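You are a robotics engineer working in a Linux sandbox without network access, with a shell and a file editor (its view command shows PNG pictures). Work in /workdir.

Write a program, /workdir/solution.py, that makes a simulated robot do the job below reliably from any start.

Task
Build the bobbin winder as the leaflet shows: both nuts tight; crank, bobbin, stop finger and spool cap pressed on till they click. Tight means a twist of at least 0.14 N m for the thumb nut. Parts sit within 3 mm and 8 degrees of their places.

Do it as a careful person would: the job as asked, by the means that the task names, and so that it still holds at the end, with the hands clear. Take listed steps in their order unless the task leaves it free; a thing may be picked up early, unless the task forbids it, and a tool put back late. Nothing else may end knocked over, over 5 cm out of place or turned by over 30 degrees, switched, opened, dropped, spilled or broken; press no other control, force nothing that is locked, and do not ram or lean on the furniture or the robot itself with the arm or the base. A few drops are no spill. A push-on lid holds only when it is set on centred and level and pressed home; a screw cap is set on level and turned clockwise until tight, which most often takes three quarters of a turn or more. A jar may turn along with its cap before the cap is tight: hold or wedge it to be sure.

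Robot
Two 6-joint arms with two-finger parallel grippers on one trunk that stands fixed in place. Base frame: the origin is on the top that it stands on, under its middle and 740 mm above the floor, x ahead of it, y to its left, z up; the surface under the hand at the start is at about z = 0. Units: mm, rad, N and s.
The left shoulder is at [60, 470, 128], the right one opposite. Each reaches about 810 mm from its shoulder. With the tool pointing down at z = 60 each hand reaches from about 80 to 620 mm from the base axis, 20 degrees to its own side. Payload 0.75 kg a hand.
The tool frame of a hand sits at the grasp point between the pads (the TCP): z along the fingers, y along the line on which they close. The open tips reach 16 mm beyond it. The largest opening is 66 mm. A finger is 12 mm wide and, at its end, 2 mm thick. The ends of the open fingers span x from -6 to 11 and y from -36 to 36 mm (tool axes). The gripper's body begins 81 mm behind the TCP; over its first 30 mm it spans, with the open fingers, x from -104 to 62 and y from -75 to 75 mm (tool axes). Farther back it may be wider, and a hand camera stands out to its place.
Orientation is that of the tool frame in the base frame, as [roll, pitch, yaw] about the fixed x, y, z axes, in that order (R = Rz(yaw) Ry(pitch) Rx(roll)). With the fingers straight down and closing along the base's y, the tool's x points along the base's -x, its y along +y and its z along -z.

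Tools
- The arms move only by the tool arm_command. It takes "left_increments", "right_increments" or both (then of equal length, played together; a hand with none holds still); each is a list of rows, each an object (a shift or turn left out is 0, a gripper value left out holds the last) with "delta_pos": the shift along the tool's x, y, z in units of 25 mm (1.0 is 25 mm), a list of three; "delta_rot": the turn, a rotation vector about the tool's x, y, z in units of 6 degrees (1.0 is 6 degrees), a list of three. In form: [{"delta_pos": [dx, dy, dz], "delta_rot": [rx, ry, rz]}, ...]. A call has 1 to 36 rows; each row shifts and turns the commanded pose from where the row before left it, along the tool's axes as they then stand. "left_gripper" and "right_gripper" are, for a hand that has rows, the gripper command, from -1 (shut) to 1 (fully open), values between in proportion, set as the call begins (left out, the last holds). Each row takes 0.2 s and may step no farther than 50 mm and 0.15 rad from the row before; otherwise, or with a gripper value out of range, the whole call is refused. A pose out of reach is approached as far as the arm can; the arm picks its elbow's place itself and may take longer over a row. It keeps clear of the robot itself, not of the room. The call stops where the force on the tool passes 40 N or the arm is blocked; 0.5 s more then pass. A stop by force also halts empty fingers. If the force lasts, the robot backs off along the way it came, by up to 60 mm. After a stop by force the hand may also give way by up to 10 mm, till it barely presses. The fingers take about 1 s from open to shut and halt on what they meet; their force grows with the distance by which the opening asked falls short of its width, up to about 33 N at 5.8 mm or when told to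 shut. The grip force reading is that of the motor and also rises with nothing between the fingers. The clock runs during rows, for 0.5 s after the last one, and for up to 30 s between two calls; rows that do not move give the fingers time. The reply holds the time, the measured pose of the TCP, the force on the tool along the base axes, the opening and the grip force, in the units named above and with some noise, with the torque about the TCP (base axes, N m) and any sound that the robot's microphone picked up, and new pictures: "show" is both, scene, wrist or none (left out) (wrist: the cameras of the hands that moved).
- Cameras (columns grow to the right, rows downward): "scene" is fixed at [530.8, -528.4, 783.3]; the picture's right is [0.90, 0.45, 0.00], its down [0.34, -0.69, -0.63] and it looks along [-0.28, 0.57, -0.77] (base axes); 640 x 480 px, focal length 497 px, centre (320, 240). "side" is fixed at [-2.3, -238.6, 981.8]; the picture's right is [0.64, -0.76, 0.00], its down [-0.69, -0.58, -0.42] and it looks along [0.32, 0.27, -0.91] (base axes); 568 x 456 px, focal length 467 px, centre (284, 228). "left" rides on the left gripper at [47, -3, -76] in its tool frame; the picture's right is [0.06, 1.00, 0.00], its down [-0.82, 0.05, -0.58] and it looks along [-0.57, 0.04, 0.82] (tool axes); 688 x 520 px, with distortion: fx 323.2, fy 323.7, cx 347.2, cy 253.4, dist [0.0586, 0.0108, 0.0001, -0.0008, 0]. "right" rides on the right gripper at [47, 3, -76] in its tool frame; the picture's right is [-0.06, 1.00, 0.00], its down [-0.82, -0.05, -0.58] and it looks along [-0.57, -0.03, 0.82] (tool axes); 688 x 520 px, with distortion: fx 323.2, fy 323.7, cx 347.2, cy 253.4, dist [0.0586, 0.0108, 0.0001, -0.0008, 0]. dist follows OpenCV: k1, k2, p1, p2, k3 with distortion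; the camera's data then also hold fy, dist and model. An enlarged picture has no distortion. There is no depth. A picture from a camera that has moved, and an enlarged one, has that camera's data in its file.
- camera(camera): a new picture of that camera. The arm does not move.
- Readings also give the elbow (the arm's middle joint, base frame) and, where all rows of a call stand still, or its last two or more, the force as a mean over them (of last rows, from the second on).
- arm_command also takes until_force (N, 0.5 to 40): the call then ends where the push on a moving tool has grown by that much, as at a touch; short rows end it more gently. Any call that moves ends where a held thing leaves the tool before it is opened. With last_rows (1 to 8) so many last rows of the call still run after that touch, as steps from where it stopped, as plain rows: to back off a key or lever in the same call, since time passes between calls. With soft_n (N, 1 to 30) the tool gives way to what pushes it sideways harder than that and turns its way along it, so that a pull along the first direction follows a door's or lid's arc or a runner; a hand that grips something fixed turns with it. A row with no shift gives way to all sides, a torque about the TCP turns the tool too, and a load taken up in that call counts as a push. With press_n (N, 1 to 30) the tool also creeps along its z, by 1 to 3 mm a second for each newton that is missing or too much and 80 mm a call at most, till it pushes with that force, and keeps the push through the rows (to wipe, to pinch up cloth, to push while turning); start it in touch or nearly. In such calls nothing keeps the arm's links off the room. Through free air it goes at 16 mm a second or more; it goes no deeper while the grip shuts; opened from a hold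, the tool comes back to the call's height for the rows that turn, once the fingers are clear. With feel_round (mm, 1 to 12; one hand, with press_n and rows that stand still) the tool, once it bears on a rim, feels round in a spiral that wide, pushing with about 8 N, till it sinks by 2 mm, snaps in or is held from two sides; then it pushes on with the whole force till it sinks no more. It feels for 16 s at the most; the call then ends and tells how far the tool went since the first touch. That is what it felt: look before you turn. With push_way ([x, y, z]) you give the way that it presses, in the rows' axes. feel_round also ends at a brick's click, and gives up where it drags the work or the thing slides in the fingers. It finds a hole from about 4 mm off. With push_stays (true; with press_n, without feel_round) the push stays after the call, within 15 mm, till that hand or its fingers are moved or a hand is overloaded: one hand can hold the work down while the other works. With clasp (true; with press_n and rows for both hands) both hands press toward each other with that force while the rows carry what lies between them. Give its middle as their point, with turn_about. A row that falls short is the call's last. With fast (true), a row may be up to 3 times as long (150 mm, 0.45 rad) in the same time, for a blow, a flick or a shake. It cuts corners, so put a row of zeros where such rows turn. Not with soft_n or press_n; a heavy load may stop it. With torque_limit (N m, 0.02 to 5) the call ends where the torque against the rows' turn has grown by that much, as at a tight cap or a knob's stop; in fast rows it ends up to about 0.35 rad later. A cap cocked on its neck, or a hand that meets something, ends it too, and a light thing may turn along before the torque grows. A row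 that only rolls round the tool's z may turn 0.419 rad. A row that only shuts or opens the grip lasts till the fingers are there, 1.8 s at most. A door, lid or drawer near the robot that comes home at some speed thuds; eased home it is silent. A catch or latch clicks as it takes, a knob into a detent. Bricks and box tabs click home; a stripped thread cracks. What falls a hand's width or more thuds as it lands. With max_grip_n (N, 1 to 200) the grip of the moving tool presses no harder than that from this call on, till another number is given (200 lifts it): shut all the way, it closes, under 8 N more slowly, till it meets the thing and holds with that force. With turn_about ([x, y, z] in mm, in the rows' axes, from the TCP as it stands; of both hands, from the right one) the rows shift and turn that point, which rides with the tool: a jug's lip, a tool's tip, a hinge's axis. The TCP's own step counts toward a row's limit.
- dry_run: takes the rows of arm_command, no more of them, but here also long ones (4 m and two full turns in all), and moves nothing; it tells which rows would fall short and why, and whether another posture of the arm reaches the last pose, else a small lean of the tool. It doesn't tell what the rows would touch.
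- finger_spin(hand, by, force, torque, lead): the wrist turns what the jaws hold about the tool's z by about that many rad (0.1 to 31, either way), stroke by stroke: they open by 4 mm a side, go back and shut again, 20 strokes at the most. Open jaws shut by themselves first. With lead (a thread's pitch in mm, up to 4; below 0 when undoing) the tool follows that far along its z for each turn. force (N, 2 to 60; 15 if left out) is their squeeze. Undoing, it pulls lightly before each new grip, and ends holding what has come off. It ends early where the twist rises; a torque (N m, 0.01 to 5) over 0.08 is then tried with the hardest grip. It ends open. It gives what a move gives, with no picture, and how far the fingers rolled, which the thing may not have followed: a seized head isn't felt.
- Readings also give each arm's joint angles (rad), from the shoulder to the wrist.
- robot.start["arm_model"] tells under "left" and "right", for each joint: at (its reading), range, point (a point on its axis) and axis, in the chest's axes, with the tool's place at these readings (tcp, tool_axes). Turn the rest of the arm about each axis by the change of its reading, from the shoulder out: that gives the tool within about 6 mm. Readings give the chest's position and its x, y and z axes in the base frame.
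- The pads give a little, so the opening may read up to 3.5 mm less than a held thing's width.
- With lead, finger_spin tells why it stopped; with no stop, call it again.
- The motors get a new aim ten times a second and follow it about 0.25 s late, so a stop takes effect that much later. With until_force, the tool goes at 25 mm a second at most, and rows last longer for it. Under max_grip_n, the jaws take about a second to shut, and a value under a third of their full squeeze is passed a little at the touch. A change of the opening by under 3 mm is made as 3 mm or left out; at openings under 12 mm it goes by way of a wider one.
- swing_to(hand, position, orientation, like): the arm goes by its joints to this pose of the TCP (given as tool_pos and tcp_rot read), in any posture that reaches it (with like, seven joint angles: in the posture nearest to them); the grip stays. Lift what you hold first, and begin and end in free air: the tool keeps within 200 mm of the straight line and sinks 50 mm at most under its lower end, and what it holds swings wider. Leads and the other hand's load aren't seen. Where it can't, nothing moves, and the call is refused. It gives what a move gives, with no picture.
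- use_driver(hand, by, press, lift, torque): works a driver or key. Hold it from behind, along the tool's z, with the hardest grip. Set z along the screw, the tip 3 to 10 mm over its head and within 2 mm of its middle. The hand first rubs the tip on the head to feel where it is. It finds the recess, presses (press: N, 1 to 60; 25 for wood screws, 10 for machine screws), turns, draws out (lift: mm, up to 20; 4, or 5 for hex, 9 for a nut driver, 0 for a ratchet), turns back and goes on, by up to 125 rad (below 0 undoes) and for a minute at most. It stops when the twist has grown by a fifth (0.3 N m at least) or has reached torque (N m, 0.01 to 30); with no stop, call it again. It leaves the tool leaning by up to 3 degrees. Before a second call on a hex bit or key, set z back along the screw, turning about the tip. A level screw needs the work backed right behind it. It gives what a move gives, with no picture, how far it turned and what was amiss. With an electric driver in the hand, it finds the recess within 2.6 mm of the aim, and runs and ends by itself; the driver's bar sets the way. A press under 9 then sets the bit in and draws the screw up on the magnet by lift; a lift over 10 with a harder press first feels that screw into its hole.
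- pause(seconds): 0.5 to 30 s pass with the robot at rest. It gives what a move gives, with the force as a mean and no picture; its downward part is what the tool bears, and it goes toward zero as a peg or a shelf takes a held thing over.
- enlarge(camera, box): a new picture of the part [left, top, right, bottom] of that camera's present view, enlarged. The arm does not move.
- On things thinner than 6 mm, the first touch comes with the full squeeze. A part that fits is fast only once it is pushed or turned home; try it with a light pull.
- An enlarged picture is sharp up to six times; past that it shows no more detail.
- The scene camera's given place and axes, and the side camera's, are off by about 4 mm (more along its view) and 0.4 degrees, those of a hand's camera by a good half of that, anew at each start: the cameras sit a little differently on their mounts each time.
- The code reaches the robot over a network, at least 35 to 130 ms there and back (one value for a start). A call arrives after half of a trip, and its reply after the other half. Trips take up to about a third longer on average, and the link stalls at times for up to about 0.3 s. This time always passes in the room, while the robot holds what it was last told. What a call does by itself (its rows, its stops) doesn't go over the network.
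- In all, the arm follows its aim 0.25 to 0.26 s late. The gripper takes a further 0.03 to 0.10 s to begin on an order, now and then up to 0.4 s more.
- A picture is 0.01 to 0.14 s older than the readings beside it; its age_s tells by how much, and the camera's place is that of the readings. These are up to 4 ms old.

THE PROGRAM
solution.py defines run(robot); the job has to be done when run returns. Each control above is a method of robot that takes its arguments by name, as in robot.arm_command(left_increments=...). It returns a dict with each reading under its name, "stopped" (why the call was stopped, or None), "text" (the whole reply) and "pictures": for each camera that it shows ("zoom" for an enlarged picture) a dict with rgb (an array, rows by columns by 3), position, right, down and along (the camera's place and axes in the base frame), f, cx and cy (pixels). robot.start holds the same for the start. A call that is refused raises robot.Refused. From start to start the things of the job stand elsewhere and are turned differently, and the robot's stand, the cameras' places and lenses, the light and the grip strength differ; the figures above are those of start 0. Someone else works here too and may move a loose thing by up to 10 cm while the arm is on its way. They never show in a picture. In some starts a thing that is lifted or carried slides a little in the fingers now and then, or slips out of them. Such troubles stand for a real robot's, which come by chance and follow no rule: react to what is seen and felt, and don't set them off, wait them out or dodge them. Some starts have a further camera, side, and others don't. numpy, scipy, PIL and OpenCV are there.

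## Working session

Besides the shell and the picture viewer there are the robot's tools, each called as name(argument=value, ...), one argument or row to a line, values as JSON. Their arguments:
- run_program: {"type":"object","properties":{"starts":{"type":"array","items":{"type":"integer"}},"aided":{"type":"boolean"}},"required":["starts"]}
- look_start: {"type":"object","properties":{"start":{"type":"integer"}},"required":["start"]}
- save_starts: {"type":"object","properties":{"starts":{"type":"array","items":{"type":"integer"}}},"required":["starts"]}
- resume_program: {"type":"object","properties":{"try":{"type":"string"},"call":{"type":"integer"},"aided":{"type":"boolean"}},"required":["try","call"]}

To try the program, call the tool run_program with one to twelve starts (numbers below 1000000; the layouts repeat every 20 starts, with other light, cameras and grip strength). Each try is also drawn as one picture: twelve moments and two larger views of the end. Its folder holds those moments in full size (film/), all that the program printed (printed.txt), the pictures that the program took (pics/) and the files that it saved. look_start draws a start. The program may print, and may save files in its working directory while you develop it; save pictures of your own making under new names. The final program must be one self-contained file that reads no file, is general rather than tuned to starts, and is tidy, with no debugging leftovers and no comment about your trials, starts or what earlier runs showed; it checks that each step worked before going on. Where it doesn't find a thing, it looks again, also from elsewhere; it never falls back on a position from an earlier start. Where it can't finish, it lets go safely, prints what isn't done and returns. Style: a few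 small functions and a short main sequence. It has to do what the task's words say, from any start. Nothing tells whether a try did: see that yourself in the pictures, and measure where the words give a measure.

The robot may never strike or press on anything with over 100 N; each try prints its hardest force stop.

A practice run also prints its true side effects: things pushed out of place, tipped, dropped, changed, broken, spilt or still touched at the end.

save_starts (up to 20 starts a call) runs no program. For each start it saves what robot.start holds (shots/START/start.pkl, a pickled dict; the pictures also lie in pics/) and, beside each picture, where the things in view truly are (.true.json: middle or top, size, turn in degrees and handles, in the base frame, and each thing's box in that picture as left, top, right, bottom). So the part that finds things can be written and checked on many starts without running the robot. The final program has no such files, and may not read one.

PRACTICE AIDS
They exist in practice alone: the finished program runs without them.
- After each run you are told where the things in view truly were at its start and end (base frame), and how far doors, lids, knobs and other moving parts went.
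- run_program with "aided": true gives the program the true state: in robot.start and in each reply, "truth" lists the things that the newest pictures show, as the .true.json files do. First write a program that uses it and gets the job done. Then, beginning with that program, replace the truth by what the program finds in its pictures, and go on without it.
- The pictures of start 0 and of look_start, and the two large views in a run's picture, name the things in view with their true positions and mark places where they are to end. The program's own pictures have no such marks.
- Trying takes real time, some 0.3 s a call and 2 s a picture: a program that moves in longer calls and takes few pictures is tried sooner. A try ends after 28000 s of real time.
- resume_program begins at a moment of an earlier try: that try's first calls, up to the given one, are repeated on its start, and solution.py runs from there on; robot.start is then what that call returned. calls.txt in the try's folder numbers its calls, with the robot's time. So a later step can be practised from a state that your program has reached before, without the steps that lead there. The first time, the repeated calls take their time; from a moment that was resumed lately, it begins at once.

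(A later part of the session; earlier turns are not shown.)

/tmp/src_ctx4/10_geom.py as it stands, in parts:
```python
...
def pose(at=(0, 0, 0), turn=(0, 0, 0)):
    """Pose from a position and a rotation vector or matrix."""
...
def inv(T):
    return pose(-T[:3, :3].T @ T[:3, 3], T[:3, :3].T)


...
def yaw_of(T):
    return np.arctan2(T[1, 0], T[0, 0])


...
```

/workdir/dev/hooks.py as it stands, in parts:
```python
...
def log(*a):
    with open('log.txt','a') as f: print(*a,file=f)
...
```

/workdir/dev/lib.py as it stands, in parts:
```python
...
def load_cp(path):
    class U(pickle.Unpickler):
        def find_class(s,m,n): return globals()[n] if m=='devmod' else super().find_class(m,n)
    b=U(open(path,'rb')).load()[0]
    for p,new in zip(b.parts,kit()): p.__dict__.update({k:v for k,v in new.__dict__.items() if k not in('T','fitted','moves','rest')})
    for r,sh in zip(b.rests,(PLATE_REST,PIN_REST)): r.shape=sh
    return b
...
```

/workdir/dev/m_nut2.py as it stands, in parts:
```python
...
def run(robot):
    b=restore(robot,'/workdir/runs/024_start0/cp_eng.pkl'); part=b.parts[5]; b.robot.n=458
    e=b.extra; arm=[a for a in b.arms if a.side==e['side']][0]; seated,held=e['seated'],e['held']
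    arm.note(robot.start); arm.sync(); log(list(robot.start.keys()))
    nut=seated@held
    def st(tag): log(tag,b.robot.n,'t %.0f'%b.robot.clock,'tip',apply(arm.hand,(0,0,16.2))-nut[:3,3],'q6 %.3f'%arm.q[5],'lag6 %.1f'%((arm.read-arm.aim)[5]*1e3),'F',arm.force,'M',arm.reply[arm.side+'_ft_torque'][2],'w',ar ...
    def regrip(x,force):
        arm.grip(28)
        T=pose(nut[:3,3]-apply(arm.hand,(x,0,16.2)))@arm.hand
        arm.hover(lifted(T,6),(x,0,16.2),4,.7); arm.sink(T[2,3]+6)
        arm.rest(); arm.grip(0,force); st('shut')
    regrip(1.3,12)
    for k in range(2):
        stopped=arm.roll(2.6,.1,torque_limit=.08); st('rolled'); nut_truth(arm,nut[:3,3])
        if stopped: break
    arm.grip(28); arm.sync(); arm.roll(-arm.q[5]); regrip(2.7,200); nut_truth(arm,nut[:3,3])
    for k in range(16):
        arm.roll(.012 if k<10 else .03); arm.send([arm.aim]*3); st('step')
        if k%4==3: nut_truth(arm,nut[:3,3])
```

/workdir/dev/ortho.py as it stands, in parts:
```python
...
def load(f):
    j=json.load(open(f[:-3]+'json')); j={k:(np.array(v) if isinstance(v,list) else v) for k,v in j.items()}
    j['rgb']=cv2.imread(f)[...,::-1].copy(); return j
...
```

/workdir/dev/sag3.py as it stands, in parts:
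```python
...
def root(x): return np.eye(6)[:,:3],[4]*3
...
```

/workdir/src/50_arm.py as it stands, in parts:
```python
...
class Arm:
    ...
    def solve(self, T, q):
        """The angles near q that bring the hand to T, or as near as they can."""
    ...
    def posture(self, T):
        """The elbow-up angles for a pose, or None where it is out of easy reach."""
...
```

run_program(
  starts=[40,41,42,43,44,45],
)

```text
start 40: the program ran to its end; ended at 1782 s after 1219 calls; force stops 0; side effects: none; picture: runs/031_start40/film.png
truly, at the start (base frame, mm): drive wheel middle [409.0, -213.0, 24.0], turned -56.0 degrees; idler hub middle [338.0, 364.0, 7.0], turned 83.0 degrees; rubber tyre middle [362.0, 229.0, 5.0], turned -157.0 degrees; spindle middle [430.0, 352.0, 23.0], turned 24.0 degrees; bridge plate middle [338.0, -53.0, 16.0], turned -100.0 degrees; spool pin middle [296.0, 150.0, 49.0], turned -89.0 degrees; felt pad middle [294.0, 254.0, 20.0], turned -89.0 degrees; thread spool middle [203.0, 394.0, 26.0], turned -97.0 degrees; thread guide middle [295.0, 202.0, 32.0], turned -89.0 degrees; thumb nut middle [481.0, -251.0, 7.0], turned 100.0 degrees; thumb nut middle [266.0, -340.0, 7.0], turned 145.0 degrees; crank middle [185.0, -277.0, 8.0], turned 6.0 degrees; bobbin middle [325.0, 68.0, 6.0], turned 76.0 degrees; stop finger middle [277.0, -193.0, 6.0], turned -72.0 degrees; spool cap middle [59.0, -181.0, 6.0], turned -130.0 degrees; bridge rest middle [338.0, -52.0, 6.0], turned -100.0 degrees
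truly, at the end (base frame, mm): drive wheel middle [205.0, -65.0, 42.0], turned -8.0 degrees; idler hub middle [205.0, -22.0, 25.0], turned 42.0 degrees; rubber tyre middle [205.0, -22.0, 26.0], turned 169.0 degrees; spindle middle [205.0, 3.0, 41.0], turned -33.0 degrees; bridge plate middle [205.0, -39.0, 38.0], turned -90.0 degrees; spool pin middle [236.0, 75.0, 57.0], turned -89.0 degrees; felt pad middle [236.0, 75.0, 32.0], turned -135.0 degrees; thread spool middle [236.0, 75.0, 60.0], turned -126.0 degrees; thread guide middle [250.0, 42.0, 40.0], turned -90.0 degrees; thumb nut middle [204.0, 31.0, 48.0], turned -93.0 degrees; thumb nut middle [205.0, -111.0, 48.0], turned 99.0 degrees; crank middle [205.0, -81.0, 73.0], turned -90.0 degrees; bobbin middle [205.0, 3.0, 56.0], turned 61.0 degrees; stop finger middle [232.0, 3.0, 56.0], turned -85.0 degrees; spool cap middle [236.0, 75.0, 93.0], turned -144.0 degrees; pin rest middle [296.0, 196.0, 13.0], turned -89.0 degrees
crank: stopped in row 5 (right hand): the held thing left the tool; the commanded pose is now the measured one
The bobbin winder is built.

start 41: the program ran to its end; ended at 1017 s after 726 calls; force stops 0; side effects: none; picture: runs/031_start41/film.png
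truly, at the start (base frame, mm): drive wheel middle [405.0, -365.0, 24.0], turned -83.0 degrees; idler hub middle [133.0, 292.0, 7.0], turned 68.0 degrees; rubber tyre middle [193.0, 203.0, 5.0], turned -76.0 degrees; spindle middle [443.0, 161.0, 23.0], turned -126.0 degrees; bridge plate middle [366.0, 75.0, 16.0], turned -88.0 degrees; spool pin middle [347.0, 249.0, 49.0], turned -85.0 degrees; felt pad middle [338.0, 353.0, 20.0], turned -85.0 degrees; thread spool middle [440.0, 271.0, 26.0], turned -18.0 degrees; thread guide middle [343.0, 301.0, 32.0], turned -85.0 degrees; thumb nut middle [106.0, -141.0, 7.0], turned 42.0 degrees; thumb nut middle [427.0, -126.0, 7.0], turned 151.0 degrees; crank middle [459.0, -55.0, 8.0], turned -8.0 degrees; bobbin middle [467.0, -3.0, 6.0], turned -31.0 degrees; stop finger middle [242.0, -160.0, 6.0], turned -108.0 degrees; spool cap middle [331.0, -250.0, 6.0], turned -41.0 degrees; bridge rest middle [366.0, 76.0, 6.0], turned -88.0 degrees
truly, at the end (base frame, mm): drive wheel middle [253.0, -19.0, 42.0], turned -39.0 degrees; idler hub middle [254.0, 24.0, 25.0], turned 81.0 degrees; rubber tyre middle [254.0, 24.0, 26.0], turned -106.0 degrees; spindle middle [254.0, 50.0, 41.0], turned -171.0 degrees; bridge plate middle [254.0, 6.0, 38.0], turned -91.0 degrees; spool pin middle [347.0, 249.0, 49.0], turned -85.0 degrees; felt pad middle [338.0, 353.0, 20.0], turned -85.0 degrees; thread spool middle [440.0, 271.0, 26.0], turned -18.0 degrees; thread guide middle [343.0, 301.0, 32.0], turned -85.0 degrees; thumb nut middle [252.0, -64.0, 48.0], turned 0.0 degrees; thumb nut middle [254.0, 78.0, 54.0], turned -6.0 degrees; crank middle [459.0, -55.0, 8.0], turned -8.0 degrees; bobbin middle [467.0, -3.0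, 6.0], turned -31.0 degrees; stop finger middle [242.0, -160.0, 6.0], turned -108.0 degrees; spool cap middle [331.0, -250.0, 6.0], turned -41.0 degrees; pin rest middle [343.0, 301.0, 13.0], turned -85.0 degrees
thumb nut: out of reach
thumb nut: out of reach
thumb nut: out of reach
thumb nut: out of reach
thumb nut: out of reach
thumb nut: out of reach
thumb nut: out of reach
thumb nut: out of reach
thumb nut: out of reach
thumb nut: out of reach
thumb nut: out of reach
thumb nut: out of reach
thumb nut: out of reach
thumb nut: out of reach
thumb nut: out of reach
thumb nut: out of reach
thumb nut: out of reach
thumb nut: out of reach
thumb nut: out of reach
thumb nut: out of reach
thumb nut: out of reach
Stopped: the thumb nut could not be fitted
Not fitted: thumb nut, bobbin, crank, stop finger, thread guide, spool pin, felt pad, thread spool, spool cap

start 42: the program ran to its end; ended at 1200 s after 809 calls; force stops 0; side effects: none; picture: runs/031_start42/film.png
truly, at the start (base frame, mm): drive wheel middle [424.0, -408.0, 24.0], turned 165.0 degrees; idler hub middle [376.0, -52.0, 7.0], turned 179.0 degrees; rubber tyre middle [429.0, -37.0, 5.0], turned -53.0 degrees; spindle middle [290.0, 199.0, 23.0], turned -159.0 degrees; bridge plate middle [372.0, -198.0, 16.0], turned -64.0 degrees; spool pin middle [357.0, 36.0, 49.0], turned -89.0 degrees; felt pad middle [356.0, 140.0, 20.0], turned -89.0 degrees; thread spool middle [252.0, 135.0, 26.0], turned 22.0 degrees; thread guide middle [356.0, 88.0, 32.0], turned -89.0 degrees; thumb nut middle [199.0, -506.0, 7.0], turned 75.0 degrees; thumb nut middle [105.0, -160.0, 7.0], turned 3.0 degrees; crank middle [329.0, -433.0, 8.0], turned -150.0 degrees; bobbin middle [184.0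, 230.0, 6.0], turned -6.0 degrees; stop finger middle [227.0, -334.0, 6.0], turned -83.0 degrees; spool cap middle [255.0, -420.0, 6.0], turned -151.0 degrees; pin rest middle [356.0, 88.0, 13.0], turned -89.0 degrees
truly, at the end (base frame, mm): drive wheel middle [203.0, -169.0, 42.0], turned -152.0 degrees; idler hub middle [202.0, -125.0, 25.0], turned 46.0 degrees; rubber tyre middle [202.0, -125.0, 26.0], turned -21.0 degrees; spindle middle [201.0, -100.0, 41.0], turned 173.0 degrees; bridge plate middle [202.0, -142.0, 38.0], turned -89.0 degrees; spool pin middle [357.0, 36.0, 49.0], turned -89.0 degrees; felt pad middle [356.0, 140.0, 20.0], turned -89.0 degrees; thread spool middle [252.0, 135.0, 26.0], turned 22.0 degrees; thread guide middle [356.0, 88.0, 32.0], turned -89.0 degrees; thumb nut middle [203.0, -214.0, 48.0], turned 127.0 degrees; thumb nut middle [201.0, -72.0, 48.0], turned -27.0 degrees; crank middle [329.0, -433.0, 8.0], turned -150.0 degrees; bobbin middle [184.0, 230.0, 6.0], turned -6.0 degrees; stop finger middle [227.0, -334.0, 6.0], turned -83.0 degrees; spool cap middle [255.0, -420.0, 6.0], turned -151.0 degrees; bridge rest middle [371.0, -198.0, 6.0], turned -64.0 degrees
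idler hub: the fingers missed the idler hub
Stopped: the bobbin is out of reach
Not fitted: bobbin, crank, stop finger, thread guide, spool pin, felt pad, thread spool, spool cap

start 43: the program ran to its end; ended at 1333 s after 869 calls; force stops 0; side effects: none; picture: runs/031_start43/film.png
truly, at the start (base frame, mm): drive wheel middle [444.0, -398.0, 24.0], turned -63.0 degrees; idler hub middle [469.0, 110.0, 7.0], turned -45.0 degrees; rubber tyre middle [179.0, 83.0, 5.0], turned -136.0 degrees; spindle middle [328.0, 304.0, 23.0], turned -13.0 degrees; bridge plate middle [406.0, -43.0, 16.0], turned -90.0 degrees; spool pin middle [407.0, 93.0, 49.0], turned -85.0 degrees; felt pad middle [398.0, 197.0, 20.0], turned -85.0 degrees; thread spool middle [123.0, -12.0, 26.0], turned 86.0 degrees; thread guide middle [403.0, 145.0, 32.0], turned -85.0 degrees; thumb nut middle [230.0, -403.0, 7.0], turned -140.0 degrees; thumb nut middle [389.0, -325.0, 7.0], turned 85.0 degrees; crank middle [92.0, -240.0, 8.0], turned -53.0 degrees; bobbin middle [371.0, -164.0, 6.0], turned 36.0 degrees; stop finger middle [259.0, -286.0, 6.0], turned 79.0 degrees; spool cap middle [447.0, -267.0, 6.0], turned 103.0 degrees; pin rest middle [403.0, 145.0, 13.0], turned -85.0 degrees
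truly, at the end (base frame, mm): drive wheel middle [252.0, -120.0, 42.0], turned -16.0 degrees; idler hub middle [250.0, -77.0, 25.0], turned -58.0 degrees; rubber tyre middle [251.0, -77.0, 26.0], turned -136.0 degrees; spindle middle [249.0, -52.0, 41.0], turned -55.0 degrees; bridge plate middle [252.0, -95.0, 38.0], turned -87.0 degrees; spool pin middle [407.0, 93.0, 49.0], turned -85.0 degrees; felt pad middle [398.0, 197.0, 20.0], turned -85.0 degrees; thread spool middle [123.0, -12.0, 26.0], turned 86.0 degrees; thread guide middle [403.0, 145.0, 32.0], turned -85.0 degrees; thumb nut middle [254.0, -165.0, 48.0], turned 139.0 degrees; thumb nut middle [247.0, -23.0, 48.0], turned 91.0 degrees; crank middle [92.0, -240.0, 8.0], turned -53.0 degrees; bobbin middle [249.0, -52.0, 56.0], turned 64.0 degrees; stop finger middle [259.0, -286.0, 6.0], turned 79.0 degrees; spool cap middle [447.0, -267.0, 6.0], turned 103.0 degrees; pin rest middle [403.0, 145.0, 13.0], turned -85.0 degrees
crank: the fingers missed the crank
crank: the fingers missed the crank
crank: no way there
crank: the crank is not where it was
crank: no way there
crank: the fingers missed the crank
crank: the fingers missed the crank
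Stopped: the crank is out of reach
Not fitted: crank, stop finger, thread guide, spool pin, felt pad, thread spool, spool cap

start 44: the program ran to its end; ended at 1715 s after 1164 calls; force stops 0; side effects: none; picture: runs/031_start44/film.png
truly, at the start (base frame, mm): drive wheel middle [183.0, -165.0, 24.0], turned -143.0 degrees; idler hub middle [332.0, 287.0, 7.0], turned -74.0 degrees; rubber tyre middle [246.0, 416.0, 5.0], turned 3.0 degrees; spindle middle [92.0, 273.0, 23.0], turned -128.0 degrees; bridge plate middle [305.0, 46.0, 16.0], turned -104.0 degrees; spool pin middle [236.0, 242.0, 49.0], turned -106.0 degrees; felt pad middle [266.0, 342.0, 20.0], turned -106.0 degrees; thread spool middle [156.0, 319.0, 26.0], turned 134.0 degrees; thumb nut middle [150.0, -367.0, 7.0], turned 90.0 degrees; thumb nut middle [195.0, -250.0, 7.0], turned 89.0 degrees; crank middle [305.0, -91.0, 8.0], turned -33.0 degrees; bobbin middle [327.0, 232.0, 6.0], turned 144.0 degrees; stop finger middle [196.0, -336.0, 6.0], turned -59.0 degrees; spool cap middle [-27.0, -82.0, 6.0], turned 71.0 degrees; bridge rest middle [305.0, 47.0, 6.0], turned -104.0 degrees; winder base middle [170.0, 30.0, 29.0], turned -90.0 degrees
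truly, at the end (base frame, mm): drive wheel middle [155.0, -22.0, 42.0], turned -128.0 degrees; idler hub middle [154.0, 21.0, 25.0], turned 34.0 degrees; rubber tyre middle [154.0, 21.0, 26.0], turned -71.0 degrees; spindle middle [153.0, 47.0, 41.0], turned -126.0 degrees; bridge plate middle [155.0, 4.0, 38.0], turned -89.0 degrees; spool pin middle [184.0, 118.0, 57.0], turned -128.0 degrees; felt pad middle [184.0, 118.0, 32.0], turned -164.0 degrees; thread spool middle [184.0, 118.0, 60.0], turned 121.0 degrees; thread guide middle [198.0, 86.0, 40.0], turned -89.0 degrees; thumb nut middle [153.0, 75.0, 48.0], turned -79.0 degrees; thumb nut middle [156.0, -67.0, 48.0], turned 99.0 degrees; crank middle [155.0, -38.0, 73.0], turned -88.0 degrees; bobbin middle [153.0, 47.0, 56.0], turned 116.0 degrees; stop finger middle [181.0, 46.0, 56.0], turned -77.0 degrees; spool cap middle [184.0, 118.0, 93.0], turned 77.0 degrees; pin rest middle [252.0, 287.0, 13.0], turned -106.0 degrees
idler hub: stopped in row 7 (left hand): the held thing left the tool; the commanded pose is now the measured one
The bobbin winder is built.

start 45: the program ran to its end; ended at 2159 s after 1546 calls; force stops 0; side effects: none; picture: runs/031_start45/film.png
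truly, at the start (base frame, mm): drive wheel middle [154.0, -146.0, 24.0], turned -42.0 degrees; idler hub middle [109.0, 216.0, 7.0], turned -63.0 degrees; rubber tyre middle [366.0, 39.0, 5.0], turned -74.0 degrees; spindle middle [447.0, 327.0, 23.0], turned -20.0 degrees; bridge plate middle [451.0, -51.0, 16.0], turned -102.0 degrees; spool pin middle [246.0, 121.0, 49.0], turned -118.0 degrees; felt pad middle [295.0, 213.0, 20.0], turned -118.0 degrees; thread spool middle [252.0, 341.0, 26.0], turned -132.0 degrees; thread guide middle [270.0, 167.0, 32.0], turned -118.0 degrees; thumb nut middle [371.0, -157.0, 7.0], turned 141.0 degrees; thumb nut middle [351.0, -269.0, 7.0], turned -50.0 degrees; crank middle [414.0, -374.0, 8.0], turned 126.0 degrees; bobbin middle [369.0, 171.0, 6.0], turned -102.0 degrees; stop finger middle [152.0, -353.0, 6.0], turned -44.0 degrees; spool cap middle [209.0, -272.0, 6.0], turned 122.0 degrees; winder base middle [270.0, -70.0, 29.0], turned -90.0 degrees
truly, at the end (base frame, mm): drive wheel middle [249.0, -120.0, 42.0], turned -54.0 degrees; idler hub middle [248.0, -77.0, 25.0], turned -46.0 degrees; rubber tyre middle [248.0, -77.0, 26.0], turned -85.0 degrees; spindle middle [246.0, -51.0, 41.0], turned -76.0 degrees; bridge plate middle [249.0, -94.0, 38.0], turned -88.0 degrees; spool pin middle [275.0, 21.0, 57.0], turned -124.0 degrees; felt pad middle [275.0, 21.0, 32.0], turned 3.0 degrees; thread spool middle [275.0, 21.0, 60.0], turned -160.0 degrees; thread guide middle [291.0, -11.0, 40.0], turned -87.0 degrees; thumb nut middle [245.0, -23.0, 48.0], turned 139.0 degrees; thumb nut middle [252.0, -165.0, 48.0], turned -28.0 degrees; crank middle [250.0, -136.0, 73.0], turned -87.0 degrees; bobbin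 middle [246.0, -51.0, 56.0], turned -125.0 degrees; stop finger middle [274.0, -48.0, 56.0], turned -105.0 degrees; spool cap middle [275.0, 21.0, 93.0], turned 121.0 degrees; pin rest middle [270.0, 166.0, 13.0], turned -118.0 degrees
The bobbin winder is built.
```

```bash
cd /workdir; cut -c1-175 runs/031_start44/log.txt | grep -v 'stroke\|  base\|  found\|   call.*torque' | awk '/PLAN thumb/{n=1} /PLAN bobbin/{n=0} !(n&&/inspect/)'
```

```text
START 08:56:02
CHECKPOINT found 99 clock 176.4 08:59:49 cpu 61
PLAN drive wheel right 99 seated yaw 60 75 lean -0
  seen 106 [ 0.06  0.26  0.6   0.1  -0.23 -0.  ] score 0.85 share 0.78
  grasp [-0.32  0.43 -0.7  -0.03 -0.05  0.1 ] width 12.8
  held 116 [-0.66 -0.08 -0.29 -0.03 -0.19  0.  ] tilt 0.5 share 0.82 0.82 pinch [ 2.34 -0.1  10.22]
   engage True 124 [-0.05 -0.31 -8.48 -0.92 -0.06 -0.18] F [-0.6 -6.8 -0.1] w 12.8
   down lead 16.0 125 [  0.04   0.36 -15.28  -0.42   0.13  -0.01] F [1.  2.2 6.9] w 12.8
  inspect 133 [ 0.06  0.27  0.6  -0.07 -0.08  0.  ] score 0.89 share 0.80
CHECKPOINT 0 133 clock 220.9 09:00:30 cpu 65
PLAN idler hub left 133 seated yaw 330 270 lean -0
  seen 140 [-0.4  -0.99 -1.21 -0.9  -0.98  0.  ] score 0.84 share 0.68
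  grasp [-0.86 -0.54  0.58  0.23 -0.03 -0.33] width 20.3
   call 150 arm_command | clock: 247.8 / left joints allow a turn about the tool's z of: [2.967, -2.967] / stopped in row 7 (left hand): the held thing left the tool; the comm
TROUBLE 150 stopped in row 7 (left hand): the held thing left the tool; the commanded pose is now the measured one (array([268.51, 178.41,  46.47]), 0.0)
PLAN idler hub left 158 seated yaw 180 270 lean -0
  seen 163 [-1.24 -0.87 -0.69 -0.18  1.41  0.  ] score 0.90 share 0.79
  grasp [-0.9  -0.34 -0.49  0.09 -0.1  -0.41] width 20.9
  held 173 [-0.69  0.02  0.76 -0.04 -0.24 -0.  ] tilt 0.3 share 0.85 0.85 pinch [ 2.92  0.01 11.45]
   engage True 189 [-0.86  0.05 -3.08  0.17  0.26  0.12] F [-1.8  3.7  6.1] w 20.9
   down lead 25.0 190 [ -0.73  -0.3  -26.12  -0.13   0.11   0.13] F [ 1.  -3.8  4.4] w 20.9
  inspect 198 [ 0.06 -0.37 -0.23 -1.65 -0.02 -0.  ] score 0.88 share 0.81
CHECKPOINT 1 198 clock 314.1 09:01:44 cpu 71
PLAN rubber tyre left 198 seated yaw 345 270 lean -0
  seen 203 [ 0.62  0.11 -0.42 -0.11 -0.4  -0.  ] score 0.75 share 0.69
  grasp [ 0.07  0.13 -1.03 -0.14 -0.1   0.23] width 31.6
  held 214 [-0.23 -0.03  0.56  0.17 -0.03  0.  ] tilt 0.5 share 0.73 0.73 pinch [ 2.53 -0.01 10.73]
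  mate idler hub [-0.01  0.04  0.03] share 0.84
   engage True 221 [-0.67  0.77 -3.7   0.2   0.33  0.24] F [-0.7  2.7  3.4] w 31.6
   down lead 11.4 222 [ -0.51  -0.01 -10.91  -0.1    0.12   0.17] F [ 0.8 -0.4  9.6] w 31.6
  inspect 230 [ 0.26 -0.28  1.66 -0.4  -0.    0.  ] score 0.85 share 0.76
CHECKPOINT 2 230 clock 358.5 09:02:26 cpu 75
PLAN spindle left 230 seated yaw 285 285 lean -0
  seen 235 [ 0.89 -2.78  2.48 -0.18 -0.02 -0.  ] score 0.48 share 0.67
  grasp [-0.24 -0.92 -0.57 -0.08  0.07 -0.15] width 16.8
  held 247 [-0.15 -0.03  0.81  0.53  0.1   0.  ] tilt 0.4 share 0.84 0.84 pinch [ 3.38  0.03 11.43]
   engage True 254 [-0.78 -0.14 -6.46  0.38 -0.13 -0.35] F [0.1 3.7 1.6] w 16.8
   down lead 14.0 255 [ -0.49  -0.41 -14.29   0.08   0.16  -0.08] F [ 0.2 -3.3 10.8] w 16.8
  inspect 263 [ 0.1  -0.35  0.35 -0.08 -0.08 -0.  ] score 0.65 share 0.81
CHECKPOINT 3 263 clock 402.6 09:03:11 cpu 80
PLAN bridge plate left 263 seated yaw 255 270 lean -0
  seen 268 [ 1.04 -0.86 -0.16 -0.09  0.11 -0.14] score 0.94 share 0.86
  grasp [-1.57 -1.15 -0.85 -0.06 -0.29 -0.45] width 27.3
  held 279 [-0.45 -0.07  0.09  0.04 -0.01  0.12] tilt 0.4 share 0.81 0.81 pinch [ 3.77 -0.04 10.46]
   engage True 286 [-1.59  0.88 -4.37  0.28  0.34 -0.08] F [-0.5  2.5  0.8] w 27.0
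   down lead 23.6 287 [ -0.73  -0.44 -20.49   0.04   0.02   0.06] F [-0.6  0.2 17.8] w 27.0
  inspect 295 [ 0.47 -0.15  0.59  0.79  0.03 -0.13] score 0.80 share 0.84
CHECKPOINT 4 295 clock 442.7 09:03:59 cpu 85
PLAN thumb nut right 295 seated yaw 60 75 lean -0
  seen 302 [-2.27 -1.18  0.38 -0.26  0.09  0.  ] score 0.84 share 0.81
  grasp [ 0.74  1.    0.69  0.44 -0.04 -0.29] width 20.9
  held 312 [-0.58 -0.09  0.27  0.14  0.04  0.  ] tilt 0.3 share 0.88 0.88 pinch [ 2.43 -0.05 12.14]
   engage True 319 [-0.4   0.16 -3.26 -0.33 -0.08 -0.09] F [ 0.6 -5.   6.8] w 20.9
   tighten 425 [-0.01, 0.02, -0.01, 0.03, 0.04, 0.02] 20.6
   tighten 478 [0.15, 0.21, 0.17, 0.09, 0.16, 0.31] 20.3
CHECKPOINT 5 485 clock 739.6 09:11:00 cpu 100
PLAN thumb nut right 485 [80. 40.  0.] yaw 45 45 lean 5
  seen 490 [-1.67 -1.06  0.91  0.    0.13 -0.  ] score 0.85 share 0.81
  grasp [ 0.2  -0.47  0.25 -0.04 -0.21 -0.17] width 20.3
  held 500 [-0.15 -0.08  0.43  0.16 -0.09 -0.  ] tilt 1.0 share 0.86 0.86 pinch [ 1.38 -0.07 11.87]
  set down [ 0.24  1.    0.81  0.14 -0.22  0.46] [ 0.2 -4.6 11.1]
PLAN thumb nut right 508 seated yaw 60 75 lean -0
  seen 513 [-0.38  0.47  1.21 -0.22  0.06  0.  ] score 0.82 share 0.83
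  grasp [ 0.08 -0.05 -2.13 -0.1  -0.18  0.59] width 20.9
  held 523 [-0.68 -0.06  0.38  0.16  0.02  0.  ] tilt 0.4 share 0.88 0.88 pinch [ 1.02 -0.06  9.44]
   engage True 531 [-0.97 -0.19 -3.5  -0.02  0.27 -0.21] F [ -2.1 -13.    1.1] w 20.9
   tighten 653 [0.04, 0.04, 0.04, 0.04, 0.08, 0.08] 20.6
   tighten 689 [0.07, 0.06, 0.06, 0.08, 0.03, 0.08] 20.6
   tighten 736 [0.15, 0.24, 0.24, 0.16, 0.17, 0.23] 20.3
CHECKPOINT 6 743 clock 1130.5 09:21:49 cpu 120
PLAN bobbin left 743 seated yaw 315 285 lean -0
  seen 750 [ 0.81 -0.72 -1.21 -0.22 -0.14 -0.  ] score 0.66 share 0.75
  grasp [-0.47 -1.47  1.38 -0.24 -0.09 -0.03] width 19.1
  held 763 [-0.17 -0.01 -0.2   0.27 -0.6  -0.  ] tilt 0.5 share 0.79 0.78 pinch [ 3.36  0.01 12.36]
  mate spindle [-0.19  0.05 -0.01] share 0.70
   engage True 769 [-1.01 -0.5  -3.45  0.19 -0.22 -0.29] F [0.5 2.6 2.5] w 19.1
   down lead 13.0 770 [ -0.02  -0.57 -12.47  -0.11  -0.23  -0.02] F [ 0.1 -1.5  6.7] w 19.1
  inspect 778 [-0.18  0.02  0.7  -0.65 -0.93 -0.  ] score 0.74 share 0.82
   call 784 arm_command | clock: 1188.2 / left joints allow a turn about the tool's z of: [2.967, -2.967] / heard: snap
      press z 62.1 [-0.2  1.8 12.4] [ 0.7  -9.44 -3.99 -0.52 -0.87  4.17] 8.4
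  inspect 791 [-0.19 -0.41 -0.69 -0.61 -0.95  0.  ] score 0.66 share 0.79
CHECKPOINT 7 791 clock 1193.2 09:23:16 cpu 127
PLAN crank right 791 [ 300.   -120.      8.28] yaw 58 268 lean 90
  seen 798 [-1.    0.9   0.96 -2.14  1.32 -0.63] score 0.65 share 0.64
  grasp [ 0.59  1.38  1.88 -0.09  0.42  0.06] width 13.3
  held 811 [-1.69 -0.1  -0.03 -0.04 -1.13  0.61] tilt 89.1 share 0.61 0.57 pinch [ 2.61  0.12 15.55]
  set down [ 2.04  1.56  1.03  0.32 -0.09  0.09] [ -5.1 -10.8   8.8]
PLAN crank right 820 [ 300. -120.    0.] yaw 83 210 lean 43
  seen 825 [ 0.53  1.1   0.83 -2.98  0.2   0.35] score 0.69 share 0.70
  grasp [-1.05  0.11  2.14  0.16  0.15 -0.29] width 13.3
  held 838 [-0.5  -0.83 -0.47  0.77 -2.09 -0.77] tilt 2.3 share 0.71 0.70 pinch [ 1.58 -0.46 14.26]
  set down [ 0.28 -0.16  0.82 -0.16 -0.22  0.25] [-2.5 -3.7  7.1]
PLAN crank right 847 seated yaw 120 90 lean -0
  seen 852 [ 0.58  0.44 -0.3  -0.54 -0.52  0.09] score 0.66 share 0.60
  grasp [-0.3  -0.12  0.82 -0.06 -0.27 -0.26] width 16.8
  held 862 [-0.45  0.12 -0.12 -0.73 -1.51 -3.85] tilt 1.5 share 0.58 0.41 pinch [ 2.43  0.01 11.92]
  mate drive wheel [-0.13 -1.47  0.  ] share 0.72
   engage False 871 [-0.38 -0.37 -0.82 -0.09  0.26  0.27] F [ 0.  -4.9  9. ] w 16.8
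  held 876 [ 0.02  0.03 -0.1  -0.11 -0.14 -0.18] tilt 0.1 share 0.59 0.59 pinch [ 2.46  0.02 11.82]
  mate drive wheel [-0.52  0.08  0.  ] share 0.76
   engage True 881 [-0.19  0.44 -4.43 -0.35 -0.21  0.03] F [-0.7 -5.1  0.9] w 16.8
   down lead 8.0 882 [ 0.05  0.64 -7.94 -0.13  0.03  0.02] F [ 0.   5.2 10.2] w 16.8
  inspect 890 [-0.77  0.03  0.57 -1.01  0.13  0.06] score 0.69 share 0.61
      press z 70.4 [ 0.6 -0.5 12.6] [ -1.3  -10.76  -0.7   -0.92  -1.02  -0.56] 11.9
      press z 70.4 [ 0.9  3.3 20.5] [ -1.13 -20.55  -8.46  -3.09  -0.02  -0.54] 11.9
      press z 70.4 [ 0.5 -2.1 19.7] [ -0.89 -27.64 -12.62  -4.53   0.28  -0.39] 11.9
      press z 70.2 [ 1.   2.8 26.1] [ -1.54 -35.55 -15.58  -4.55  -1.05   0.48] 11.9
   call 902 arm_command | clock: 1353.1 / right joints allow a turn about the tool's z of: [3.316, -2.793] / heard: snap
      press z 69.4 [ 0.2  0.2 27. ] [ -1.84 -38.51 -17.91  -5.98  -0.81   0.28] 11.9
  inspect 909 [-0.74  0.08 -1.42 -0.68  0.27  0.09] score 0.69 share 0.61
CHECKPOINT 8 909 clock 1358.6 09:26:40 cpu 139
PLAN stop finger right 909 seated yaw 31 0 lean -0
  seen 914 [-1.27 -1.48  1.06  0.02 -0.15 -0.1 ] score 0.79 share 0.78
  grasp [ 0.71  1.18  0.94  0.3  -0.52 -0.15] width 12.8
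  held 924 [-0.66 -0.11  0.15  0.05 -0.35  0.3 ] tilt 0.8 share 0.53 0.48 pinch [ 3.43 -0.1  12.24]
   engage True 933 [-0.17 -0.08 -5.96 -0.59  0.36  0.34] F [ 0.8 -2.9  4.3] w 12.8
   down lead 8.0 934 [ 0.02  0.5  -5.92  0.11 -0.25 -0.07] F [ 4.3 15.1  2.6] w 12.8
  inspect 942 [-0.39  0.16  2.67  2.82 -2.93 11.77] score 0.45 share 0.79
      press z 62.5 [-2.3 -6.7  7.8] [ 0.79 -8.64 -2.53 -0.07 -2.33 -1.41] 9.3
      press z 62.4 [ 3.2 12.6 20. ] [  0.33 -22.37  -4.62   1.06  -6.92  -2.07] 9.3
      press z 62.4 [-0.7  0.2 16.5] [  0.4  -28.64  -8.72   1.31  -7.07  -2.06] 9.3
   call 952 arm_command | clock: 1417.7 / right joints allow a turn about the tool's z of: [1.745, -4.189] / heard: snap
      press z 61.3 [ 2.3 10.4 25.4] [  0.31 -36.29 -10.     2.34 -12.83  -0.32] 9.6
  inspect 959 [-0.32 -0.11  1.13 -0.04 -0.33 -3.48] score 0.55 share 0.61
CHECKPOINT 9 959 clock 1422.5 09:28:14 cpu 145
PLAN thread guide left 959 seated yaw 343 0 lean -0
  seen 966 [1.78 1.43 1.71 0.09 0.24 1.89] score 0.74 share 0.83
  grasp [-0.15 -2.55 -0.49 -0.31 -0.03 -0.14] width 4.9
  held 978 [-1.14 -0.2   0.35  0.4  -1.74  0.1 ] tilt 1.8 share 0.91 0.90 pinch [ 2.91 -0.04 11.05]
   engage False 987 [-0.87  0.34 -0.1   0.53  0.46  0.41] F [-3.2  7.1  9.9] w 4.9
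  held 992 [-0.03  0.07  0.13 -0.05  0.03  0.  ] tilt 0.1 share 0.91 0.90 pinch [ 2.86  0.   11.18]
   engage True 999 [ 0.31  0.5  -4.25  0.46  0.31  0.05] F [-0.8  2.5  3.1] w 4.9
   down lead 14.0 1000 [  0.7   -0.21 -14.46  -0.06   0.14  -0.12] F [ 0.2 -1.4  8.7] w 4.9
  inspect 1008 [-0.24 -0.47  1.28 -0.28 -0.26 -0.58] score 0.62 share 0.87
CHECKPOINT 10 1008 clock 1486.2 09:29:34 cpu 150
PLAN spool pin left 1008 seated yaw 313 285 lean -0
  seen 1013 [ 2.13 -1.67  1.76  0.05 -0.02  0.  ] score 0.59 share 0.72
  grasp [ 0.76 -1.26  1.22 -0.29 -0.08  0.24] width 4.6
  held 1024 [-0.73 -0.11  0.21  0.15 -0.12 -0.04] tilt 0.3 share 0.72 0.67 pinch [ 3.57  0.02 12.61]
   engage True 1030 [-0.73  0.15 -3.94  0.32  0.28  0.12] F [-0.3  4.6  1.2] w 4.6
   down lead 14.0 1031 [ -0.49  -0.04 -13.76   0.06   0.16  -0.01] F [ 0.7 -1.7 12.6] w 4.6
  inspect 1039 [ 0.17  0.06  0.98  0.36  0.07 -0.  ] score 0.71 share 0.82
CHECKPOINT 11 1039 clock 1522.5 09:30:20 cpu 154
PLAN felt pad left 1039 seated yaw 328 270 lean -0
  seen 1044 [ 1.72 -3.09  0.7  -0.32 -0.32  0.  ] score 0.92 share 0.83
  grasp [ 0.08 -1.92  0.45 -0.06 -0.29 -0.59] width 32.8
  held 1055 [0.13 0.02 0.06 0.04 0.26 0.04] tilt 0.8 share 0.81 0.81 pinch [ 3.97  0.03 11.68]
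  mate spool pin [-0.05  0.02  0.02] share 0.77
   engage True 1060 [-0.26 -0.39 -5.53  0.48  0.01 -0.15] F [-1.9  5.6  0.5] w 32.8
   down lead 68.0 1061 [  0.08  -0.89 -69.41   0.3    0.35   0.04] F [ 0.1 -0.1  8.4] w 32.8
  inspect 1069 [ 0.44 -0.05  0.53 -0.34 -0.48 -0.  ] score 0.88 share 0.83
CHECKPOINT 12 1069 clock 1565.8 09:31:33 cpu 159
PLAN thread spool left 1069 seated yaw 300 285 lean -0
  seen 1075 [ 0.46 -4.25  1.35 -1.28 -0.22  0.  ] score 0.76 share 0.73
  grasp [ 0.67 -0.66  0.16  0.06 -0.31 -0.42] width 28.1
  held 1087 [ 0.52 -0.08 -0.28  0.03  0.57  0.  ] tilt 0.7 share 0.75 0.75 pinch [ 3.74 -0.03 11.07]
  mate spool pin [-0.02  0.01  0.04] share 0.78
   engage True 1092 [-0.11  0.32 -4.59  0.32 -0.04 -0.06] F [-0.9  3.4  0.9] w 28.1
   down lead 64.0 1093 [ -0.67  -0.61 -63.92  -0.07   0.32   0.12] F [-0.4 -0.9 12.9] w 28.1
  inspect 1101 [ 0.08 -0.25  0.97  0.1  -0.35 -0.  ] score 0.93 share 0.76
CHECKPOINT 13 1101 clock 1610.1 09:32:33 cpu 165
PLAN spool cap right 1101 seated yaw 270 270 lean 17
  seen 1109 [ 1.3  -1.07  1.95 -0.28 -0.12  0.  ] score 0.90 share 0.86
  grasp [-0.07  0.71  0.88  0.3  -0.16  0.02] width 17.7
  held 1121 [ 0.72 -0.07  0.24 -0.13  0.13 -0.  ] tilt 0.1 share 0.84 0.84 pinch [ 2.4  -0.08 12.08]
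  mate spool pin [ 0.45 -0.18  0.03] share 0.86
   engage True 1128 [-1.44 -1.02 -7.18 -0.74  0.15  0.29] F [ -3.5 -14.5  -1.7] w 17.7
   down lead 11.0 1129 [ 2.19 -0.49 -9.62  0.13  0.01 -0.16] F [ 4.6 17.2  1.3] w 17.7
  inspect 1137 [ 0.85 -0.47  1.21  0.38  0.66 -0.  ] score 0.88 share 0.86
      press z 101.0 [ 1.8  8.5 11.1] [ 0.03 -5.69  2.81  2.09 -9.8   1.62] 9.3
      press z 100.5 [-2.9 -8.5  9.5] [  0.13 -13.67  -3.29   1.51  -3.3    1.71] 9.3
   call 1152 arm_command | clock: 1698.2 / right joints allow a turn about the tool's z of: [0.175, -5.76] / heard: snap
      press z 99.8 [ 2.1 11.7 19.5] [ -0.07 -21.03  -8.31   6.49  -9.71  -0.27] 9.3
  inspect 1159 [ 0.07 -1.01 -0.21  0.59  0.5  -0.  ] score 0.89 share 0.85
CHECKPOINT 14 1159 clock 1703.5 09:34:22 cpu 172
END 1715.1
```

```bash
cd /workdir; cat > dev/seg.py <<'E'
"""seg.py run part-index [from] [to]: the log lines of one part"""
import sys,re,glob
d=glob.glob(f'/workdir/runs/*_start{sys.argv[1]}')if '_' not in sys.argv[1] else ['/workdir/runs/'+sys.argv[1]]
L=open(sorted(d)[-1]+'/log.txt').read().split('\n'); k=int(sys.argv[2]); cps=[i for i,l in enumerate(L) if l.startswith('CHECKPOINT')]
tag=lambda i:L[i].split()[1]
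a=next((i for i in cps if tag(i)==('found' if k==0 else str(k-1))),0) if k>=0 else 0; b=next((i for i in cps if tag(i)==(str(k) if k>=0 else 'found')),len(L))
out=[re.sub(r' +',' ',re.sub(r'/ \w+ joints allow.*?\]|arm_command \| clock: |; the commanded pose.*','',l)).replace('[ ','[')[:170] for l in L[a:b+1]]
print('\n'.join(out[int(sys.argv[3]) if sys.argv[3:] else 0:int(sys.argv[4]) if sys.argv[4:] else None]))
E
python3 dev/seg.py 41 6 0 28; python3 dev/seg.py 42 1 0 14;  python3 dev/seg.py 42 7;  python3 dev/seg.py 43 8; python3 dev/seg.py 45 9; grep -c . runs/031_start45/log.txt; grep CHECKP runs/031_start45/log.txt | cut -d' ' -f2,3 | xargs
```

```text
CHECKPOINT 5 492 clock 774.2 09:12:13 cpu 99
PLAN thumb nut right 492 [180. 100. 0.] yaw 45 75 lean -0
 seen 497 [0.66 -1.8 -1.45 -0.11 0.09 -0. ] score 0.86 share 0.84
 grasp [0.87 0.63 0.9 0.41 0.02 -0.53] width 20.4
 held 508 [0.07 -0.07 0.44 0.12 0.3 0. ] tilt 0.6 share 0.88 0.88 pinch [2.83 -0.01 12.53]
 set down [1.23 -1.84 1.56 0.14 -0.21 0.44] [0.8 5.2 12.7]
PLAN thumb nut left 517 seated yaw 300 300 lean -0
 seen 524 [1.36 -0.62 1.31 0.07 -0.01 -0. ] score 0.84 share 0.84
 grasp [-0.01 -1.47 0.66 -0.37 0.11 0.55] width 20.7
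 held 534 [0.38 0.03 0. 0.09 0.41 -0. ] tilt 0.8 share 0.89 0.89 pinch [3.33 0.01 11.85]
 base 535 [0.9 -0.57 -0.06 0.29 0.48 0.08] share 0.79
 engage True 552 [-0.88 0.56 -3.39 0.55 0.25 0.31] F [-0.4 -1. 4.8] w 20.7
 base 562 [-1.04 0.17 0.12 0.06 0.45 -0.1 ] share 0.68
 inspect 563 [0.11 -0.18 6.47 -0.25 -0.32 -0. ] score 0.86 share 0.87
 stroke 573 [-0.58 1.54 5.22] q6 -3.04 [1.4 3.2 -3.8] 0.12 21.1 False
 base 579 [0. -0.1 -0. 0.45 0.5 0.14] share 0.73
 inspect 580 [-0.06 -0.12 6.6 -0.38 -0.6 0. ] score 0.85 share 0.84
TROUBLE 580 out of reach (array([251.2 , 75.36, 89.33]), 28.1)
 base 586 [0.07 0.23 0.11 0.49 0.65 0.03] share 0.72
 inspect 587 [-0.2 -0.22 6.71 -0.56 -0.72 -0. ] score 0.85 share 0.86
TROUBLE 587 out of reach (array([250.86, 74.95, 85.52]), 28.1)
 base 593 [0.11 -0.08 0.15 0.5 0.53 -0.03] share 0.72
 inspect 594 [-0.07 -0.04 6.55 -0.36 -0.66 0. ] score 0.85 share 0.85
TROUBLE 594 out of reach (array([251.27, 73.8 , 86.68]), 28.1)
 base 600 [0.05 0.01 -0.04 0.49 0.57 -0.03] share 0.72
 inspect 601 [-0.1 -0.18 6.65 -0.38 -0.71 -0. ] score 0.85 share 0.85
TROUBLE 601 out of reach (array([251.4 , 74.12, 85.59]), 28.1)
 base 607 [0.03 0.05 0.14 0.5 0.55 -0.01] share 0.72
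CHECKPOINT 0 122 clock 197.7 09:00:12 cpu 57
PLAN idler hub right 122 seated yaw 45 270 lean -0
 seen 127 [-1.78 4.76 -1.01 1.18 -0.54 0. ] score 0.78 share 0.68
 grasp [-1.8 1.11 -2.35 -0.16 0.03 0.39] width 27.2
TROUBLE 135 the fingers missed the idler hub (array([381.88, -47.83, 1.52]), 27.2)
PLAN idler hub right 138 seated yaw 45 270 lean -0
 seen 143 [-1.63 1.28 0.23 0.45 -0.25 0. ] score 0.77 share 0.69
 grasp [1.01 0.72 0.88 0.31 0.23 0.22] width 20.4
 held 153 [0.19 -0.07 0.32 0.04 0.28 0. ] tilt 0.6 share 0.86 0.86 pinch [4.11 -0.03 12.36]
 base 154 [-1.35 -2.3 -0.47 -0.31 -0.24 -0.13] share 0.74
 engage True 167 [0.08 -0.21 -4.18 -0.74 -0.12 -0.02] F [1. 0.4 1.9] w 20.4
 down lead 25.0 168 [0.32 0.49 -23.16 -0.03 -0.03 0.09] F [0.7 0.4 13.6] w 20.4
 base 175 [0.02 -0.15 0.12 -0.41 -0.12 -0.05] share 0.78
 inspect 176 [0.07 -0.3 -0.61 -1.55 0.07 0. ] score 0.85 share 0.81
CHECKPOINT 6 804 clock 1189.1 09:22:46 cpu 116
FAILED 804 the bobbin is out of reach
END 1199.8

CHECKPOINT 7 702 clock 1067.6 09:19:32 cpu 104
PLAN crank right 702 [100. -220. 0.] yaw 33 90 lean 43
 seen 707 [0.54 0.7 0.01 0.91 -0.01 -0.87] score 0.61 share 0.71
 grasp [-60.86 41.91 151.27 -3.86 52.45 49.23] width 0.0
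TROUBLE 725 the fingers missed the crank (array([24.92, -213.49, 157.69]), 0.0)
PLAN crank right 728 [100. -220. 0.] yaw 211 210 lean 43
 seen 733 [-0.93 0.12 2.34 -2.17 2.77 1.42] score 0.82 share 0.81
 grasp [-19.21 255.41 245.16 -50.9 -81.8 29.16] width 0.0
TROUBLE 751 the fingers missed the crank (array([87.89, 4.91, 263.7 ]), 0.0)
PLAN crank right 754 [100. -220. 0.] yaw 33 90 lean 43
TROUBLE 757 no way there (array([120.87, 19.24, 348.83]), 25.0)
PLAN crank right 760 [100. -220. 0.] yaw 33 90 lean 43
 seen 767 [0. 0. -3. 0. -0. -3.64] score 0.00 share 0.00
TROUBLE 767 the crank is not where it was (array([100.82, -389.7 , 644.55]), 25.0)
TROUBLE 773 no way there None
 found crank 0.51 [97.95 -216.52 8. ] tilt 87
PLAN crank right 810 [100. -220. 0.] yaw 33 90 lean 43
 seen 815 [-0.18 0.56 1.04 0.89 0.3 -0.52] score 0.61 share 0.74
 grasp [-105.15 12.98 277.97 22.28 -64.24 -4.5 ] width 0.0
TROUBLE 835 the fingers missed the crank (array([5.8 , -238.07, 299.14]), 0.0)
PLAN crank right 838 [100. -220. 0.] yaw 211 210 lean 43
 seen 843 [0.62 1.91 -4.72 3.7 -0.36 0.96] score 0.78 share 0.79
 grasp [-152.96 0.2 208.16 48.97 29.13 10.45] width 0.0
TROUBLE 861 the fingers missed the crank (array([-53.22, -243.54, 213.4 ]), 0.0)
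FAILED 864 the crank is out of reach
END 1333.1

CHECKPOINT 8 1299 clock 1818.9 09:38:33 cpu 158
PLAN stop finger right 1299 seated yaw 47 0 lean -0
 seen 1304 [-0.96 3.04 0.66 -0.06 -0.03 -0.01] score 0.77 share 0.80
 grasp [0.69 1.13 0.73 0.23 -0.53 -0.19] width 12.7
 held 1314 [0.52 0.04 0.16 -0. -0.7 1.93] tilt 0.8 share 0.69 0.68 pinch [4.72 0.02 12.06]
 base 1315 [-0.21 -1.98 0.13 -0.02 0.2 0.09] share 0.78
 engage True 1319 [-0.63 0.34 -5.88 -0.31 0.4 -0.08] F [-4.6 -8.8 1.1] w 12.7
 down lead 8.0 1320 [-0.13 0.58 -5.98 0.01 -0.1 0.06] F [6.2 11.7 0.9] w 12.7
 base 1327 [0.11 0.36 -0.2 -0.2 -0.08 0.03] share 0.73
 inspect 1328 [-1.08 -0.22 3.53 0.4 -0.66 -0.46] score 0.56 share 0.65
 press z 62.7 [-2.2 -2.7 9.9] [-1.39 -9.93 1.06 -1.07 -0.27 2.83] 9.3
 press z 62.6 [0.2 -1.6 15.9] [-1.21 -20.97 -6.2 -0.07 -0.5 3.05] 9.3
 call 1336 1869.4 / heard: snap
 press z 61.8 [2. -0.6 19.2] [-1.35 -29.74 -8.75 -1.15 -4.49 3.7 ] 9.3
 base 1342 [0.14 0.18 -0.05 -0.22 -0.14 -0.01] share 0.74
 inspect 1343 [-0.47 -0.13 1.97 0.03 -0.02 -0.86] score 0.61 share 0.68
CHECKPOINT 9 1343 clock 1874.4 09:39:44 cpu 163
358
found 100 0 131 1 170 2 207 3 242 4 297 5 781 6 1122 7 1184 8 1299 9 1343 10 1376 11 1413 12 1447 13 1478 14 1541
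```

```bash
cd /workdir; sed -n '552,556p;563,576p' runs/031_start41/calls.txt | cut -c1-260; echo; sed -n '703,726p' runs/031_start43/calls.txt | cut -c1-260; ls runs/031_start43/pics | head -5
```

```text
552 861.3 s arm_command
553 862.1 s arm_command
554 868.3 s arm_command
555 869.0 s arm_command
556 870.3 s arm_command
563 876.4 s enlarge
564 877.5 s arm_command
565 879.1 s arm_command
566 880.9 s arm_command
567 881.7 s arm_command
568 883.2 s arm_command
569 884.8 s arm_command
570 886.4 s arm_command
571 887.5 s arm_command
572 888.3 s arm_command
573 890.1 s arm_command
574 891.1 s arm_command
575 893.0 s arm_command
576 893.8 s arm_command

703 1070.4 s swing_to
704 1071.3 s arm_command
705 1074.8 s arm_command
706 1075.5 s arm_command
707 1075.6 s enlarge
708 1076.8 s arm_command
709 1077.8 s arm_command
710 1078.7 s arm_command
711 1080.3 s arm_command
712 1082.0 s arm_command
713 1083.6 s arm_command
714 1085.1 s arm_command
715 1087.1 s arm_command
716 1092.8 s arm_command
717 1093.9 s arm_command
718 1094.6 s arm_command
719 1095.4 s arm_command
720 1096.1 s arm_command
721 1101.7 s arm_command
722 1104.4 s arm_command
723 1106.4 s arm_command
724 1107.5 s arm_command
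725 1108.6 s arm_command
726 1109.6 s arm_command
000_left.json
000_left.png
000_right.json
000_right.png
000_scene.json
```

```bash
cd /workdir; export OMP_NUM_THREADS=1; sed -n '556,563p;574,592p' runs/031_start41/calls.txt | xargs; cat > /tmp/a.py <<'E'
exec(open('dev/lib.py').read())
import json
b=load_cp('runs/031_start41/cp_5.pkl'); a=b.arms[1]; print(a.limits, a.offsets)
for f in sorted(_g.glob('runs/031_start41/pics/*_left.json')):
    n=int(os.path.basename(f).split('_')[0])
    if 520<n<600:
        j=json.load(open(f)); T=a.root@pose(j['position'],Rotation.from_matrix(np.stack([j[k] for k in('right','down','along')],1)).as_matrix())@inv(a.given_mount)
        q=a.solve(T,np.array([0.,.2,1.3,0,1.6,0])); print(n,T[:3,3],'%.0f'%(yaw_of(T)*57.3),q,a.posture(T), [k for k in j if 'joint' in k])
E
python3 -W ignore /tmp/a.py; python3 dev/seg.py 41 6 5 18 | grep call; grep -a 'call 5[5-9]' runs/031_start41/log.txt | head
```

```text
556 870.3 s arm_command 557 871.1 s arm_command 558 873.1 s arm_command 559 873.8 s arm_command 560 874.6 s swing_to 561 875.4 s arm_command 562 875.5 s enlarge 563 876.4 s enlarge 574 891.1 s arm_command 575 893.0 s arm_command 576 893.8 s arm_command 577 894.6 s swing_to 578 895.4 s arm_command 579 895.5 s enlarge 580 896.5 s enlarge 581 897.5 s arm_command 582 898.6 s arm_command 583 899.4 s arm_command 584 900.1 s swing_to 585 900.9 s arm_command 586 901.0 s enlarge 587 901.7 s enlarge 588 902.7 s arm_command 589 903.7 s arm_command 590 904.5 s arm_command 591 905.3 s swing_to 592 906.3 s arm_command
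[[-3.05  3.05]
 [-1.82  1.22]
 [ 0.03  3.11]
 [-3.05  3.05]
 [-1.83  2.2 ]
 [-3.05  3.05]] [ 0.01 -0.    0.01 -0.05  0.01  0.01]
576 [178.96  88.92  54.46] 121 [1.24 0.25 1.84 0.06 1.03 0.19] [1.24 0.25 1.84 0.06 1.03 0.19] []
586 [261.89  55.54  90.8 ] 121 [1.09 0.4  1.48 0.06 1.25 0.04] [1.09 0.4  1.48 0.06 1.25 0.04] []
```

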